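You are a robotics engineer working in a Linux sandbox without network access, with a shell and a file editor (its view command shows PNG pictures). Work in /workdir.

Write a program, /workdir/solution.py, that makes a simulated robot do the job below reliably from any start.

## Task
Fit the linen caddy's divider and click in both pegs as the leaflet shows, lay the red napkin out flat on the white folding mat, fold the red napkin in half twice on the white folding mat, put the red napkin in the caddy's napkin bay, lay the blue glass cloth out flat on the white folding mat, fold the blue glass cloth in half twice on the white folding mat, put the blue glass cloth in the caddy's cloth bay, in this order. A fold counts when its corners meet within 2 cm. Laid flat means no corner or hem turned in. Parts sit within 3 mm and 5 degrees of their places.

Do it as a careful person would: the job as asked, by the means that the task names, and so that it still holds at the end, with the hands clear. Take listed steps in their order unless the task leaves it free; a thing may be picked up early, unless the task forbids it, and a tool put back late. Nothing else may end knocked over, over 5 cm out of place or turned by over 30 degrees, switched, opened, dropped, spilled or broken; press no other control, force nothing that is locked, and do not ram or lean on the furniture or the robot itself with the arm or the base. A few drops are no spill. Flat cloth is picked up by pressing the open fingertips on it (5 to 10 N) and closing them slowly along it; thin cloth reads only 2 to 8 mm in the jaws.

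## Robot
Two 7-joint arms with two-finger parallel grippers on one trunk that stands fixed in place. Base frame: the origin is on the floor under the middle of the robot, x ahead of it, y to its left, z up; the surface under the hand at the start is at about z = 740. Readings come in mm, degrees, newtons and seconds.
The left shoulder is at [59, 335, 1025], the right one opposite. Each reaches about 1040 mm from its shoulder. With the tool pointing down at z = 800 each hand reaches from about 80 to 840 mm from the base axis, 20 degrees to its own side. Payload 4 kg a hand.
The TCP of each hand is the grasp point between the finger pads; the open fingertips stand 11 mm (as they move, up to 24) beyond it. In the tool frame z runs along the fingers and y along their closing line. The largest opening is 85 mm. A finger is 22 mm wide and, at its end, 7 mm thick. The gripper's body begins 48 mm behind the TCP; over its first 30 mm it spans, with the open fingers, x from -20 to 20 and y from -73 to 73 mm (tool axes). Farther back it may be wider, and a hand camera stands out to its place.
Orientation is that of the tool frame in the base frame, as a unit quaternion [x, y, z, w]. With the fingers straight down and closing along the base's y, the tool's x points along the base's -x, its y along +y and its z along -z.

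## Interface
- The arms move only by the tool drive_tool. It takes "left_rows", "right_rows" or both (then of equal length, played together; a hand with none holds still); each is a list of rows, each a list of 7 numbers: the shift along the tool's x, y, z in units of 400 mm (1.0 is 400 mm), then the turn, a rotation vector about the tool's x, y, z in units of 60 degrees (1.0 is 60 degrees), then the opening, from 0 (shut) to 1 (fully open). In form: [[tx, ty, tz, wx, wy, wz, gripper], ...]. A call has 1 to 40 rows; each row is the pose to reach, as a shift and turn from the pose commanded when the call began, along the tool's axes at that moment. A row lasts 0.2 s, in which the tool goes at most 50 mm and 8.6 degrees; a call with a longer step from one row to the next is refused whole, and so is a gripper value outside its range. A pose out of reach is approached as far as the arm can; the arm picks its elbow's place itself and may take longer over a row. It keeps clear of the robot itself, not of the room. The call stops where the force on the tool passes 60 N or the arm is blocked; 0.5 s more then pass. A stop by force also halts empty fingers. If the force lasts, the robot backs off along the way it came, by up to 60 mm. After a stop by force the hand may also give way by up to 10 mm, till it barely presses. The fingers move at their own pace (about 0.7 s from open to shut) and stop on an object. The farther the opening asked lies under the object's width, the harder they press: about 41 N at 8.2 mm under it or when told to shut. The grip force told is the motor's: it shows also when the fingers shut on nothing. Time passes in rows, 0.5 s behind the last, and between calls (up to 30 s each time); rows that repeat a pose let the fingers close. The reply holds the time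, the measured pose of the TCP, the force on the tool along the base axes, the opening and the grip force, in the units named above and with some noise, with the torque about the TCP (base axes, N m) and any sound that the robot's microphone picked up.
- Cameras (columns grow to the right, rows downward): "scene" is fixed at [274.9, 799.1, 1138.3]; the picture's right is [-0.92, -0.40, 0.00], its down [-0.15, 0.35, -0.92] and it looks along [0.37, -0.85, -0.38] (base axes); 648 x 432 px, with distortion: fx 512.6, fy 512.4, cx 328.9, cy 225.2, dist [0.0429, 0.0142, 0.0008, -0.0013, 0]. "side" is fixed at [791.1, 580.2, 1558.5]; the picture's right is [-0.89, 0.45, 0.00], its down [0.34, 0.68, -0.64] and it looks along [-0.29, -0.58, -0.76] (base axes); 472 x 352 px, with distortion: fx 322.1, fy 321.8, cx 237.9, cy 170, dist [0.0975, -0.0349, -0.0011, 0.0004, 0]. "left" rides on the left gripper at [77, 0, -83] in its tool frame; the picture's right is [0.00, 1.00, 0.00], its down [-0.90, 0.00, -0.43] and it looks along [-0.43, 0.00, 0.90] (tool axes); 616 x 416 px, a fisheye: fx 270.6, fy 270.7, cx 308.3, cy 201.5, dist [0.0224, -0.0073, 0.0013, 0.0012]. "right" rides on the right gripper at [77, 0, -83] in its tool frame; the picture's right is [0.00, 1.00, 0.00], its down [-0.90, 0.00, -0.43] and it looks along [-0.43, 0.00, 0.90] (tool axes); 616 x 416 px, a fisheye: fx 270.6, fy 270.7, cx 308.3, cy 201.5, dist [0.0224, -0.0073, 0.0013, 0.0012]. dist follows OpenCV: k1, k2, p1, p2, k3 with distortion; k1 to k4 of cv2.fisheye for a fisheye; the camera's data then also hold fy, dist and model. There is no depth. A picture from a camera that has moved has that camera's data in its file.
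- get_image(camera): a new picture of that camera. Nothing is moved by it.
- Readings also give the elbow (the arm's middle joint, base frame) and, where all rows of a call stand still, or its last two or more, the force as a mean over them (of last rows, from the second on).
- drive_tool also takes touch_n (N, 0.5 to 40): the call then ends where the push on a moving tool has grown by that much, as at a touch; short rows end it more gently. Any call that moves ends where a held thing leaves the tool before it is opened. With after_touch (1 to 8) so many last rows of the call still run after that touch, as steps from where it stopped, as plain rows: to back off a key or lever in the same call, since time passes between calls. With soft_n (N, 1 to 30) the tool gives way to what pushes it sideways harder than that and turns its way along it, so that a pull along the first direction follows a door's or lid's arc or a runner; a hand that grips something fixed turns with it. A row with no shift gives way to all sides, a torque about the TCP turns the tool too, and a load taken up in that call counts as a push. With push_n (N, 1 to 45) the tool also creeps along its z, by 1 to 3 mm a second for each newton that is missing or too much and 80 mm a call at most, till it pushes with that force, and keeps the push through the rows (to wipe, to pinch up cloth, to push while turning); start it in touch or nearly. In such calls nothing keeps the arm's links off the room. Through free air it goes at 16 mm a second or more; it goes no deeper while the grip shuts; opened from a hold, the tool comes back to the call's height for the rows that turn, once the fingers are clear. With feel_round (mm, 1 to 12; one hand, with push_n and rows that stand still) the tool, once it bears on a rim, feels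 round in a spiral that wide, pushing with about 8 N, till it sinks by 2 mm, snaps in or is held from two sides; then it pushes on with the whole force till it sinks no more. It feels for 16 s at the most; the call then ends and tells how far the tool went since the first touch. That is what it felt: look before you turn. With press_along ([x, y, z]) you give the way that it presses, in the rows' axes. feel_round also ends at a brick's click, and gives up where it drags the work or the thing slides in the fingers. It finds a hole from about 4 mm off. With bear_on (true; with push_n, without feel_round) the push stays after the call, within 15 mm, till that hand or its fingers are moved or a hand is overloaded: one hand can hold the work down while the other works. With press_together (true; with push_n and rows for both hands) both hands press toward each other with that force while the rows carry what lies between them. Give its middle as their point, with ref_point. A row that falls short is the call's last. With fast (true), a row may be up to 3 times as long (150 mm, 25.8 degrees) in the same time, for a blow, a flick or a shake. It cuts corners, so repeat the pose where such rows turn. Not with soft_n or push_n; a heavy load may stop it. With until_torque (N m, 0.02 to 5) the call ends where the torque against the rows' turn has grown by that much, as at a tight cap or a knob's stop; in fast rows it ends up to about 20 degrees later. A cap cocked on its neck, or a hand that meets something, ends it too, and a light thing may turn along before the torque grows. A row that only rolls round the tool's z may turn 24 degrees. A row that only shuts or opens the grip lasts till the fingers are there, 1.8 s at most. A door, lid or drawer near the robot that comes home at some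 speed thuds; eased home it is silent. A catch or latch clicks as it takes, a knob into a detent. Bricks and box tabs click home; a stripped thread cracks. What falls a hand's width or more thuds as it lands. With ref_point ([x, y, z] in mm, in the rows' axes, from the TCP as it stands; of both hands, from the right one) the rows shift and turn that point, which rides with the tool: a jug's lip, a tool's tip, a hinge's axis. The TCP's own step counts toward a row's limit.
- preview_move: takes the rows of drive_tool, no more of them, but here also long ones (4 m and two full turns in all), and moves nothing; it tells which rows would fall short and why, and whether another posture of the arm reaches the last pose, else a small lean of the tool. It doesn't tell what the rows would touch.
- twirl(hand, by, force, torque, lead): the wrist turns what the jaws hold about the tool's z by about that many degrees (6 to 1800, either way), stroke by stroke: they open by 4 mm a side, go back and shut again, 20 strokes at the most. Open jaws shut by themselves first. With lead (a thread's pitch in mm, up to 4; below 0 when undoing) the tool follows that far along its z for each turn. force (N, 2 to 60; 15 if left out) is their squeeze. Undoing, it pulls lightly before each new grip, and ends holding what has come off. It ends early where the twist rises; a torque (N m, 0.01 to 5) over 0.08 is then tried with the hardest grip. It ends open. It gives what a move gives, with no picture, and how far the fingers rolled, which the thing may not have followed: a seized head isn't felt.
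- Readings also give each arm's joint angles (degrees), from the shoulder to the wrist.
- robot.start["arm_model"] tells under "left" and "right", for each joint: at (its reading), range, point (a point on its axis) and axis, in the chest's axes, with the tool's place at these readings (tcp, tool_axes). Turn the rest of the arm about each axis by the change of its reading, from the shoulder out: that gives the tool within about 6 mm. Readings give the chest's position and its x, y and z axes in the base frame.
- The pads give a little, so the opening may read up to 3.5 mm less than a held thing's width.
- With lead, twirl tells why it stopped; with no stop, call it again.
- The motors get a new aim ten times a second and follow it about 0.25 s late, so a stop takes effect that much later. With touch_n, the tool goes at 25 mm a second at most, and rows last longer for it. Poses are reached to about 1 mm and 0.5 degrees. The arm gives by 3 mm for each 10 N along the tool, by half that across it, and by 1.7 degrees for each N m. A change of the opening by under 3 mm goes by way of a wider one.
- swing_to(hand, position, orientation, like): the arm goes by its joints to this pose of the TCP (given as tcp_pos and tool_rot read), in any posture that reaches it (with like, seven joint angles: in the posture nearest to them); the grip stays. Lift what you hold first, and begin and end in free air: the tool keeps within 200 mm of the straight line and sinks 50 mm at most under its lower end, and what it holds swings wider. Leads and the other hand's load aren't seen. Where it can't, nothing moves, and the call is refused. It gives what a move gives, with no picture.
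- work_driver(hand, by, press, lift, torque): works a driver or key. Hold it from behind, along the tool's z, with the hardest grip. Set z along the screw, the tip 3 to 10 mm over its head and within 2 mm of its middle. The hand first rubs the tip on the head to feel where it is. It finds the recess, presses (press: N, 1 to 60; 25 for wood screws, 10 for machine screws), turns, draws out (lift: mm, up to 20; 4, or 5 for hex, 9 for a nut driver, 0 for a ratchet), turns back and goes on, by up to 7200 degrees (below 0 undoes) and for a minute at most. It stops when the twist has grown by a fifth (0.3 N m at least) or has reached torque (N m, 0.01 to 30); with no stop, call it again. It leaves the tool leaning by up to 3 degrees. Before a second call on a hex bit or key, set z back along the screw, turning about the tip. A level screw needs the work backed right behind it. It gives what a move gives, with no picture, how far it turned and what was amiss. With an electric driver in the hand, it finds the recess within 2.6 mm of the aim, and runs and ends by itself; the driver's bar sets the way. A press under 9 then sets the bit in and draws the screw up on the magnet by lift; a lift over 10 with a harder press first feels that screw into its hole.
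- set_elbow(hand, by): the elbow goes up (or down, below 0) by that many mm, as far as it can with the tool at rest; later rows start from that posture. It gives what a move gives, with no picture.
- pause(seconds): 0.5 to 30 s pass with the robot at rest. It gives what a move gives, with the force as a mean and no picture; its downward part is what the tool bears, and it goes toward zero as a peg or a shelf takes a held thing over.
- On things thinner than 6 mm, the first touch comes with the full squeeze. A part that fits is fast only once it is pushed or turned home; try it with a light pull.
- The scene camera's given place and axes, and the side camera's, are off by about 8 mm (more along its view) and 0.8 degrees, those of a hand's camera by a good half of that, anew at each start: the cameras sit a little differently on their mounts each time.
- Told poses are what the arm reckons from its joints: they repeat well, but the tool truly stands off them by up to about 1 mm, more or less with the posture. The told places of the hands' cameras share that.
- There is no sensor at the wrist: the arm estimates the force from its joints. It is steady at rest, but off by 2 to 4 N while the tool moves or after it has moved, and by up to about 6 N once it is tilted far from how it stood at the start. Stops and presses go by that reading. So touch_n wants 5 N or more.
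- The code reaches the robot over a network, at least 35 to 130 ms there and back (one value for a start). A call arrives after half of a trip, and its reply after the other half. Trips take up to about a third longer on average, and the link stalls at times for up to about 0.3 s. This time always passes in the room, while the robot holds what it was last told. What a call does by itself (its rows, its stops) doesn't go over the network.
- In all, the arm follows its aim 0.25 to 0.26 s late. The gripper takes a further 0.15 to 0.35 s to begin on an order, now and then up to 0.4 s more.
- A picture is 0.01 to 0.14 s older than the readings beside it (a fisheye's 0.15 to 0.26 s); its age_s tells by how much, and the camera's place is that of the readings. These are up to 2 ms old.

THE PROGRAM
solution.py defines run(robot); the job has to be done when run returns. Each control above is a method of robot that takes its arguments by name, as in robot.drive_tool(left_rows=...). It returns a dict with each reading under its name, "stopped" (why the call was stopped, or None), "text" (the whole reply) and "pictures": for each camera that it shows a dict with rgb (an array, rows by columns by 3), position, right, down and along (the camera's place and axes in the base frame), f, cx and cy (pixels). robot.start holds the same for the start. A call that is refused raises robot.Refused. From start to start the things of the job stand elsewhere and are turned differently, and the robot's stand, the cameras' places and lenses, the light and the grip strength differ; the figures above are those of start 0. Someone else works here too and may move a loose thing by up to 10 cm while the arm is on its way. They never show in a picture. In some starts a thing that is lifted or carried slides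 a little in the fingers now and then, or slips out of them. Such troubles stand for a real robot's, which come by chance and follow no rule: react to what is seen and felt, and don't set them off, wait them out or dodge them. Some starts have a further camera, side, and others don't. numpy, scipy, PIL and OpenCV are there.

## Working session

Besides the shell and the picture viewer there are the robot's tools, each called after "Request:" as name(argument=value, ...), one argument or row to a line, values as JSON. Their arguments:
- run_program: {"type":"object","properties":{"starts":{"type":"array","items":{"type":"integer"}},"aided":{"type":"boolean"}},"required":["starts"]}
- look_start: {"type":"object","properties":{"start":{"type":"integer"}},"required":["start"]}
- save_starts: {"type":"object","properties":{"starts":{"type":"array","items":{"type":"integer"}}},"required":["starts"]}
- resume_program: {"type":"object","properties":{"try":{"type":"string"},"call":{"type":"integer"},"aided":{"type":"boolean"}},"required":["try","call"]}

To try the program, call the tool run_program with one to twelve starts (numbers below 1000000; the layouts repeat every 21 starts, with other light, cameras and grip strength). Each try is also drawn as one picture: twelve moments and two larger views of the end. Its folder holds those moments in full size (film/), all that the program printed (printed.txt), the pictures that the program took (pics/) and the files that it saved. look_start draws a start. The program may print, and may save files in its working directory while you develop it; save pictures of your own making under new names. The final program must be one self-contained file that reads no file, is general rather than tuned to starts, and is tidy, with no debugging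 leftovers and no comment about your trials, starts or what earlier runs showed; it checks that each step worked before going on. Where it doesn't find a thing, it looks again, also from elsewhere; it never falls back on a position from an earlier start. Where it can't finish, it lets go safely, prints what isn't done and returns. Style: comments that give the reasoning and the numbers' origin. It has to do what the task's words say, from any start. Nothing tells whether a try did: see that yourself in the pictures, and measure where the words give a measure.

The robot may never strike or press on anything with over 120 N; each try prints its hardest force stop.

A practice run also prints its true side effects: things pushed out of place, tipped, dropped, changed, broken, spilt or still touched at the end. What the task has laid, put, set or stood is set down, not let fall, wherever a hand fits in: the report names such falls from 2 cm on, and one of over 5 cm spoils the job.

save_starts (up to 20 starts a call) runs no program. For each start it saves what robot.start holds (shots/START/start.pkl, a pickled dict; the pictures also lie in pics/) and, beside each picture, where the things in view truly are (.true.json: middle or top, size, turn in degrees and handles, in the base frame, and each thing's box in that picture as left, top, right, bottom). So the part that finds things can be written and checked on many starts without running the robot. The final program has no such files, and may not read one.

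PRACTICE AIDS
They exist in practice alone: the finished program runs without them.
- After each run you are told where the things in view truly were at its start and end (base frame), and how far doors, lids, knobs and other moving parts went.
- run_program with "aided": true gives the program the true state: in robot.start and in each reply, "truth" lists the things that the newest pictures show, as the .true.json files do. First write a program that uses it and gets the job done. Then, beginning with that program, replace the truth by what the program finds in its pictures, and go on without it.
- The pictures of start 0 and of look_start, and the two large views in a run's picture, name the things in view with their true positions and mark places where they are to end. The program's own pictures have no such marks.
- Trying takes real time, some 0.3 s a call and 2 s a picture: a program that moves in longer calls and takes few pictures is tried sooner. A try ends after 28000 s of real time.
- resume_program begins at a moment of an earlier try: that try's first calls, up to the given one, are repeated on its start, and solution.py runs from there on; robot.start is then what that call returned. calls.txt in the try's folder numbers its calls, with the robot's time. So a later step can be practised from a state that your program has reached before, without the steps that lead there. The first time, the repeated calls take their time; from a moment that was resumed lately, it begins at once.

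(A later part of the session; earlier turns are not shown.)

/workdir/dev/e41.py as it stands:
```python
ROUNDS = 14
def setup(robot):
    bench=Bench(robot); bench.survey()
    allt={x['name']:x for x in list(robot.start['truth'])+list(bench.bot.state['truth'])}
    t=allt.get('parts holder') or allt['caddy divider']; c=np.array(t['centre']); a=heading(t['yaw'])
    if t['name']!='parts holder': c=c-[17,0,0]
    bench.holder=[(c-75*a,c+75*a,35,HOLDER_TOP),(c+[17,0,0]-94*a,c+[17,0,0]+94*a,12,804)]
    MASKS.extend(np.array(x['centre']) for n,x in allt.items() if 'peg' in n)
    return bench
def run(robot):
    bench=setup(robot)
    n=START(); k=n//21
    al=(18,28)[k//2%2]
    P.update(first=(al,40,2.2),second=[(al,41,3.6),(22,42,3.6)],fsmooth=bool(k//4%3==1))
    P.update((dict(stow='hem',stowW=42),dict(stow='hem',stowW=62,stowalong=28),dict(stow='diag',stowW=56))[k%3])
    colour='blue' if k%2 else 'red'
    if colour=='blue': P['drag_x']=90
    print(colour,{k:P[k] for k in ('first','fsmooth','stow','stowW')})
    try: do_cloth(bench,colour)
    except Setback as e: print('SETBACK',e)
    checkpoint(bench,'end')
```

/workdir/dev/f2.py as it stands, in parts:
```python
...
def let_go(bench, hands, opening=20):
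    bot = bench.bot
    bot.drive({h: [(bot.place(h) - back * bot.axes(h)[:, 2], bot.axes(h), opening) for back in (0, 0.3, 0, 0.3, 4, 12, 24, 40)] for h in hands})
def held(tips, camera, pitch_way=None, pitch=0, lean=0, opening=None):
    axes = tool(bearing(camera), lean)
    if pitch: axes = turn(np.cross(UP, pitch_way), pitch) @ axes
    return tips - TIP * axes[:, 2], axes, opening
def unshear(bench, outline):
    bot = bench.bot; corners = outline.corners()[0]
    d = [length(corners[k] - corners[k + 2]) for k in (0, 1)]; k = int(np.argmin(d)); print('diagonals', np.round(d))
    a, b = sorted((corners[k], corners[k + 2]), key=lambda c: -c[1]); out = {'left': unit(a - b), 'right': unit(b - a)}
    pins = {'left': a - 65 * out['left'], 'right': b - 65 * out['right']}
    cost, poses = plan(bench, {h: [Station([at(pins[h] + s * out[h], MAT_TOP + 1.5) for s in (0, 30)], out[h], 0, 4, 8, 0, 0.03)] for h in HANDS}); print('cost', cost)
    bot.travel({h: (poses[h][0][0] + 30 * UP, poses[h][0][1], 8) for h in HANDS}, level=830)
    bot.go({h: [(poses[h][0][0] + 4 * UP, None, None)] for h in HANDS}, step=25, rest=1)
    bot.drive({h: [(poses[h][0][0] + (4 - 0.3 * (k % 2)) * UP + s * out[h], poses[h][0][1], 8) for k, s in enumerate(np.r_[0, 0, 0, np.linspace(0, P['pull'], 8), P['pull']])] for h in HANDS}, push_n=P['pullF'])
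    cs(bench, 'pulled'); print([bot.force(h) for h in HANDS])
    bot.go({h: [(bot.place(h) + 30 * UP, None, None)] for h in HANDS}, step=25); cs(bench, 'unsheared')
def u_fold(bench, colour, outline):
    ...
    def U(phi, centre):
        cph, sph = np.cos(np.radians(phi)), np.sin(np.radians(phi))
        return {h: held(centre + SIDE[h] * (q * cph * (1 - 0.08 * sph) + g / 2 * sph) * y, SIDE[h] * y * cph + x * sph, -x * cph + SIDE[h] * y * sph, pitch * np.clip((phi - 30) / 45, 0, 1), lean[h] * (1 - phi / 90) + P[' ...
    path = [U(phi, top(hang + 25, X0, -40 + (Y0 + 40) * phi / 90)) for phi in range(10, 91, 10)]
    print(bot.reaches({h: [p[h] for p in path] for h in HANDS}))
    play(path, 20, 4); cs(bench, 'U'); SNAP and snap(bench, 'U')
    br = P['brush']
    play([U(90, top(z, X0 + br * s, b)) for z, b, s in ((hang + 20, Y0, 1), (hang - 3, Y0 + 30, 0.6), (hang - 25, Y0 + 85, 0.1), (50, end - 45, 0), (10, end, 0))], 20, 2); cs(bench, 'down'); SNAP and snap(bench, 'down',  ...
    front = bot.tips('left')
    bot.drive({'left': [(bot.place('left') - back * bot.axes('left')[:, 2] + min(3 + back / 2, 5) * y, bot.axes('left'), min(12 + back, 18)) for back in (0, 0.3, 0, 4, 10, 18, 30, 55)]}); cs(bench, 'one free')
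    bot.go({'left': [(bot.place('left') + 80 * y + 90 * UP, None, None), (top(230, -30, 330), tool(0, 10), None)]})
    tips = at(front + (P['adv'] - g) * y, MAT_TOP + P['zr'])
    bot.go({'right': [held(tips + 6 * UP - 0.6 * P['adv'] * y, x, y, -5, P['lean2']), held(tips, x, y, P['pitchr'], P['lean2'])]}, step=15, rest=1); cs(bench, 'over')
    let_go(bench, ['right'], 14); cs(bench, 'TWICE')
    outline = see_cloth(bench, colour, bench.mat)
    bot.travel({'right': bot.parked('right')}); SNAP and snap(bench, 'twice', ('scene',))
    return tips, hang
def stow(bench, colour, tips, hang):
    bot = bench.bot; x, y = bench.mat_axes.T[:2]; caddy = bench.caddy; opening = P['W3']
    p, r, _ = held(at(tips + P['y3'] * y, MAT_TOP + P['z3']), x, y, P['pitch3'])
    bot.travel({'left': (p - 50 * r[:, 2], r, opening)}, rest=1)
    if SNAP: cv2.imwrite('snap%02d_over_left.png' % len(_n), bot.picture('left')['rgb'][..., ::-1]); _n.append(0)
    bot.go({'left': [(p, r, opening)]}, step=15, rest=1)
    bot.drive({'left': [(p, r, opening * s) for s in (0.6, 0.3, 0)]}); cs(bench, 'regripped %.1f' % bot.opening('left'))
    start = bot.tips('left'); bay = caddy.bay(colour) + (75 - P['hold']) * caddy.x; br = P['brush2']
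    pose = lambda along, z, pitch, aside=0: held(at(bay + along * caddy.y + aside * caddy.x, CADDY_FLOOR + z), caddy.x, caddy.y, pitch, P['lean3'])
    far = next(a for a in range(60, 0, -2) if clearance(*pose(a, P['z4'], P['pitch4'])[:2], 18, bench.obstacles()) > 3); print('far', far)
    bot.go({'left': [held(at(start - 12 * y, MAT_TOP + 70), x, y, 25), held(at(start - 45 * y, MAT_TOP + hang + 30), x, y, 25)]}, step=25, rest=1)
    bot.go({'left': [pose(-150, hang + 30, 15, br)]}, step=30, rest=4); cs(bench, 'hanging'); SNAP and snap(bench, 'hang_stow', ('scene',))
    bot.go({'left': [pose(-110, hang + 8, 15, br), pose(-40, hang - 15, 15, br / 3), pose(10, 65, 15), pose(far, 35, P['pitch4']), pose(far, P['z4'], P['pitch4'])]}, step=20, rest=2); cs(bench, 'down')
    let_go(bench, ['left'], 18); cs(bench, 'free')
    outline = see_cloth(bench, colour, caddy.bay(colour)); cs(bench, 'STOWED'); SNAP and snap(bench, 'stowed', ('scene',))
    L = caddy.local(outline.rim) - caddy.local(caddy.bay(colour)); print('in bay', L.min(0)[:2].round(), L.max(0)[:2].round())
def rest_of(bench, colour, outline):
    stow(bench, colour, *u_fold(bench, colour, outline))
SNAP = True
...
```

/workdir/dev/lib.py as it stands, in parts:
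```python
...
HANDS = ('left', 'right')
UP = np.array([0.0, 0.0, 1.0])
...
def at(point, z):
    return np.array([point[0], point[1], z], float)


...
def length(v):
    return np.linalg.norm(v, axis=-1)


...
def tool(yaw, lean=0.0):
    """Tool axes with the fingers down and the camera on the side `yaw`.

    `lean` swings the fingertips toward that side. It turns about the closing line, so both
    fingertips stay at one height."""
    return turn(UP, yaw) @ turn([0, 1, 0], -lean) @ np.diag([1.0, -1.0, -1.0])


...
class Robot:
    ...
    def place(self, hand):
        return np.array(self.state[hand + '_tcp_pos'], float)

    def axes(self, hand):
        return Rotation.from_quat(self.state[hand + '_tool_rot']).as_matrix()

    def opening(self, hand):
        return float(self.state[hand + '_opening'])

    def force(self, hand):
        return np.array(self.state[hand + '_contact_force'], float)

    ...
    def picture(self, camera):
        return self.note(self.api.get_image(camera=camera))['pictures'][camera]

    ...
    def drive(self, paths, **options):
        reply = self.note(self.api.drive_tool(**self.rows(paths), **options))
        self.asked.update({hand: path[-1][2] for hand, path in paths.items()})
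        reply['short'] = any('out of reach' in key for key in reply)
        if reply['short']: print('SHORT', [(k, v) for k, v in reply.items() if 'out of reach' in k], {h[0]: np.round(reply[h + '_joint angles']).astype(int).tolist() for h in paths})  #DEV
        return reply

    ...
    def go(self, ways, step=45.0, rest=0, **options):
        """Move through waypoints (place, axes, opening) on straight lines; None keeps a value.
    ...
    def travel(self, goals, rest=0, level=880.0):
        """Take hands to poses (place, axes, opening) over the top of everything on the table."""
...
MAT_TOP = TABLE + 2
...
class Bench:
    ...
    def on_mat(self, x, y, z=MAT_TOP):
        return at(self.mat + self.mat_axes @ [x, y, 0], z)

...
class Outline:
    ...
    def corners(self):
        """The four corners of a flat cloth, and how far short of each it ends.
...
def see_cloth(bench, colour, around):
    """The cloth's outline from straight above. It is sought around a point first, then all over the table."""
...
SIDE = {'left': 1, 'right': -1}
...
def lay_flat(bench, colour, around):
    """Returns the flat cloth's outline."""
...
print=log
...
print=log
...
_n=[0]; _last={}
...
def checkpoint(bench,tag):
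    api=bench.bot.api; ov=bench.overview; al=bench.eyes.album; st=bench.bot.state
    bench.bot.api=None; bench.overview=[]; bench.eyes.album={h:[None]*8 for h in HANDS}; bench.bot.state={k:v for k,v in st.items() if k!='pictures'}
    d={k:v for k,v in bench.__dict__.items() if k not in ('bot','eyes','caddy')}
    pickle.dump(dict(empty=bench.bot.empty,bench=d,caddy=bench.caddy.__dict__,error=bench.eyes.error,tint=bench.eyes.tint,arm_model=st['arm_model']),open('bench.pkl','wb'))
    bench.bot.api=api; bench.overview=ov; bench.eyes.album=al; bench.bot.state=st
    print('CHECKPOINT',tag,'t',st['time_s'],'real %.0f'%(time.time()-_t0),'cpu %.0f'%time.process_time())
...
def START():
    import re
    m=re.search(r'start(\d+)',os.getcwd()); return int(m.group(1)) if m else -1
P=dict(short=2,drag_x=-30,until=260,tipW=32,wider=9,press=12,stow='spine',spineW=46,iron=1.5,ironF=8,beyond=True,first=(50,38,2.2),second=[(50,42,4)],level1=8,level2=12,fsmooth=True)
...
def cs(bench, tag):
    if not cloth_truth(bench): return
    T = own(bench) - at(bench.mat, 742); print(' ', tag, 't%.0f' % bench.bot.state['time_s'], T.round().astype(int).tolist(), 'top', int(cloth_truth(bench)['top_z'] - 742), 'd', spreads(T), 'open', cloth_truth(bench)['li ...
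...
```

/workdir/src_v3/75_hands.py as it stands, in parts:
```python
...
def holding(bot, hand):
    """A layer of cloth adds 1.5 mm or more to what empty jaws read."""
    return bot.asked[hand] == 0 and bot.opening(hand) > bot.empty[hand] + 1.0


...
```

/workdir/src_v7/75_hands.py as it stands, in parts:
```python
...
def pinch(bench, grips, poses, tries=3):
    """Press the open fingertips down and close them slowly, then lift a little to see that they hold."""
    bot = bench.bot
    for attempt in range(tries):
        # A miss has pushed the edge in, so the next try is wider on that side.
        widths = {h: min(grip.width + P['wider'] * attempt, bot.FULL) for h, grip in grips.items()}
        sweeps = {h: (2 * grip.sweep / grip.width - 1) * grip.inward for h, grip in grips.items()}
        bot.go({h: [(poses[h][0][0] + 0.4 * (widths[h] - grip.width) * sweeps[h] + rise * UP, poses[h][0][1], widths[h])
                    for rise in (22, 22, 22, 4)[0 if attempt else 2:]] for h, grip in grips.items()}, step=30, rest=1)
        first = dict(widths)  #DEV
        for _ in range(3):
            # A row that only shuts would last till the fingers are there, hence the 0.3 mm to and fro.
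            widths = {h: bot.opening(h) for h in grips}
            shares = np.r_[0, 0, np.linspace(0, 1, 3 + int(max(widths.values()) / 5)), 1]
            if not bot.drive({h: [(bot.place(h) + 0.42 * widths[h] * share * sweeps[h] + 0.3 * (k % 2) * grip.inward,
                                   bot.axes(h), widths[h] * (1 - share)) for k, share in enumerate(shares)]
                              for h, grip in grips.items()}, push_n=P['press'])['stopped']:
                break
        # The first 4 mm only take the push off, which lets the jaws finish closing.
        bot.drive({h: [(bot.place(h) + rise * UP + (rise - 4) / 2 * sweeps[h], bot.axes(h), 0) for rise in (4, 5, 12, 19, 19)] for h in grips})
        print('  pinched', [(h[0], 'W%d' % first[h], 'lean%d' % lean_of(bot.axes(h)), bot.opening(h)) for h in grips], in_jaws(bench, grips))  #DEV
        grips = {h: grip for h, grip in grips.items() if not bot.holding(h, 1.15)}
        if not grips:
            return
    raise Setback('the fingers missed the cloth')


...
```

View /workdir/view/a.png

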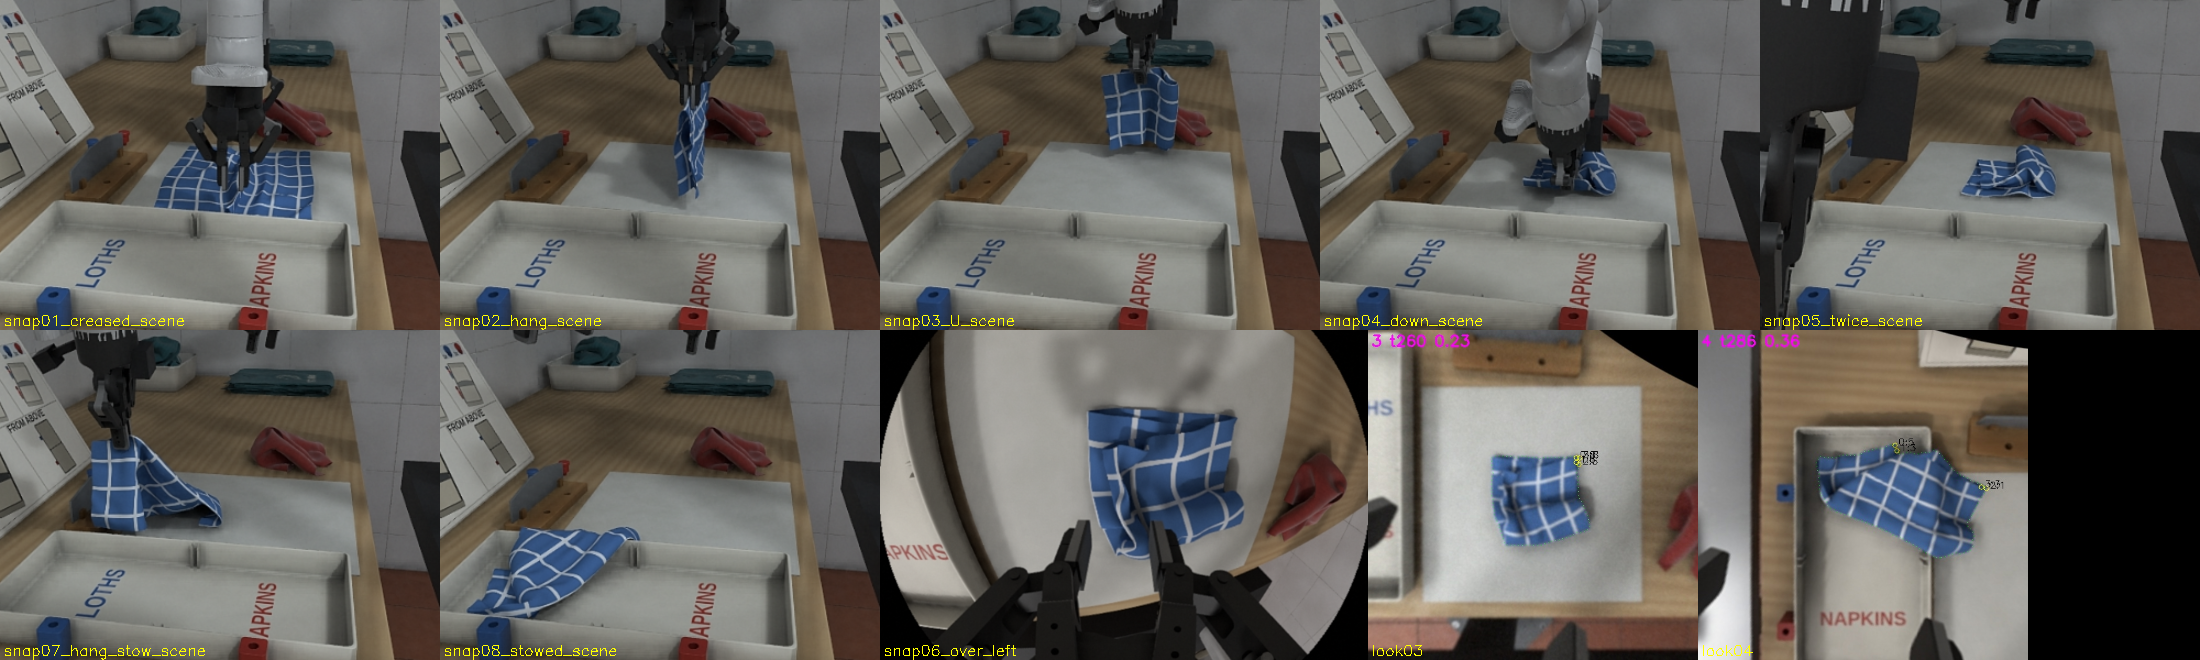

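```bash
cd /workdir; python3 - <<'E'
s=open('dev/f2.py').read()
a=s.index("    front = bot.tips('left')"); b=s.index("    outline = see_cloth(bench, colour, bench.mat)\n    bot.travel({'right'")
s=s[:a]+'''    front = bot.tips('left'); first = HANDS if not P['adv'] else ['left']
    bot.drive({h: [(bot.place(h) - back * bot.axes(h)[:, 2] + SIDE[h] * min(2.5 + back / 2, 5) * y, bot.axes(h), min(11 + back, 18)) for back in (0, 0.3, 4, 10, 18, 30, 55)] for h in first}); cs(bench, 'one free')
    tips = at(front + (P['adv'] - g) * y, MAT_TOP + P['zr'])
    if P['adv']:
        bot.go({'left': [(bot.place('left') + 80 * y + 90 * UP, None, None), (top(230, -30, 330), tool(0, 10), None)]})
        bot.go({'right': [held(tips + 6 * UP - 0.6 * P['adv'] * y, x, y, (P['pitchr'] - 30) / 2, P['lean2']), held(tips, x, y, P['pitchr'], P['lean2'])]}, step=15, rest=1)
        let_go(bench, ['right'], 14)
    cs(bench, 'TWICE')
'''+s[b:]
s=s.replace("    return tips, hang\n","    return front, hang, outline\n").replace("def stow(bench, colour, tips, hang):","def stow(bench, colour, tips, hang, outline):")
a=s.index("    p, r, _ = held(at(tips + P['y3']"); b=s.index("    start = bot.tips('left'); bay")
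s=s[:a]+'''    near = outline.rim[np.abs((outline.rim - tips) @ x) < 11]; edge = ((near - tips) @ y).max(); print('edge ahead of front tuck', round(edge))
    outer = at(tips + (edge + P['out3']) * y, MAT_TOP + P['z3']); pitch = np.degrees(np.arcsin(P['drop3'] / opening))
    p, r, _ = held(outer - opening / 2 * y + (P['drop3'] / 2 + 1) * UP, x, y, pitch)
    bot.travel({'left': (p - 50 * r[:, 2], r, opening)}, rest=1)
    if SNAP: cv2.imwrite('snap%02d_over_left.png' % len(_n), bot.picture('left')['rgb'][..., ::-1]); _n.append(0)
    bot.go({'left': [(p, r, opening)]}, step=15, rest=1); f = bot.force('left')
    if P['pin3']:
        shares = np.r_[0, 0, np.linspace(0, 1, 10), 1]
        bot.drive({'left': [(p - P['pin3'] * opening * s * y + 0.3 * (k % 2) * x, r, opening * (1 - s)) for k, s in enumerate(shares)]}, push_n=8)
    else:
        bot.drive({'left': [(p - P['drop3'] / 2 * s * UP + s * P['rise3'] * UP, r, opening * (1 - s)) for s in (0.2, 0.4, 0.6, 0.8, 1, 1)]})
    print('F', f, bot.force('left'), 'tips', (bot.tips('left') - at(tips, MAT_TOP)).round()); cs(bench, 'regripped %.1f' % bot.opening('left'))
'''+s[b:]
s=s.replace("d = [length(corners[k] - corners[k + 2]) for k in (0, 1)]; k = int(np.argmin(d)); print('diagonals', np.round(d))","d = [length(corners[k] - corners[k + 2]) for k in (0, 1)]; k = int(np.argmin(d)); print('diagonals', np.round(d)); P['pull'] = 8 + 0.55 * abs(d[0] - d[1])\n    if abs(d[0] - d[1]) < 9: return")
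open('dev/f2.py','w').write(s)
s=open('src/75_hands.py').read()
s=s.replace("        grips = {h: grip for h, grip in grips.items() if not bot.holding(h, 1.15)}\n","        # Jaws that stay over 14 mm apart have caught on something hard.\n        grips = {h: grip for h, grip in grips.items() if not bot.holding(h, 1.15) or bot.opening(h) > 14}\n")
open('src/75_hands.py','w').write(s)
E
cat dev/f2.py > dev/e50.py; sed -n 2,9p dev/e41.py >> dev/e50.py; cat >> dev/e50.py <<'E'
def run(robot):
    bench = setup(robot); k = START() // 21
    colour = 'blue' if k % 2 else 'red'; bench.colour = colour
    if colour == 'blue': P['drag_x'] = 90
    V = (dict(adv=0, W3=62, out3=5, z3=3, drop3=10, pin3=0, rise3=8), dict(adv=16, pitchr=15, W3=50, out3=6, z3=3, drop3=5, pin3=0.4), dict(adv=8, pitchr=0, W3=52, out3=5, z3=2, drop3=9, pin3=0, rise3=5))[k % 3]
    P.update(V); P.update(hold=(62, 68, 56)[k // 3 % 3 if k % 4 else 0], brush=(25, 0)[k // 6 % 2]); un = k // 2 % 2
    print(colour, 'V', k % 3, 'hold', P['hold'], 'brush', P['brush'], 'unshear', un)
    try:
        outline = lay_flat(bench, colour, bench.on_mat(0, -350)); checkpoint(bench, 'flat'); cs(bench, 'FLAT')
        if un: unshear(bench, outline); outline = see_cloth(bench, colour, bench.mat)
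        rest_of(bench, colour, outline)
    except Setback as e: print('SETBACK', e)
E
dev/mk.sh dev/e50.py; python3 -c "print([21*(72+i)+l for i,l in enumerate([2,3,8,13,20,18,3,8,13,20,6,13])])"
```

```text
[1514, 1536, 1562, 1588, 1616, 1635, 1641, 1667, 1693, 1721, 1728, 1756]
```

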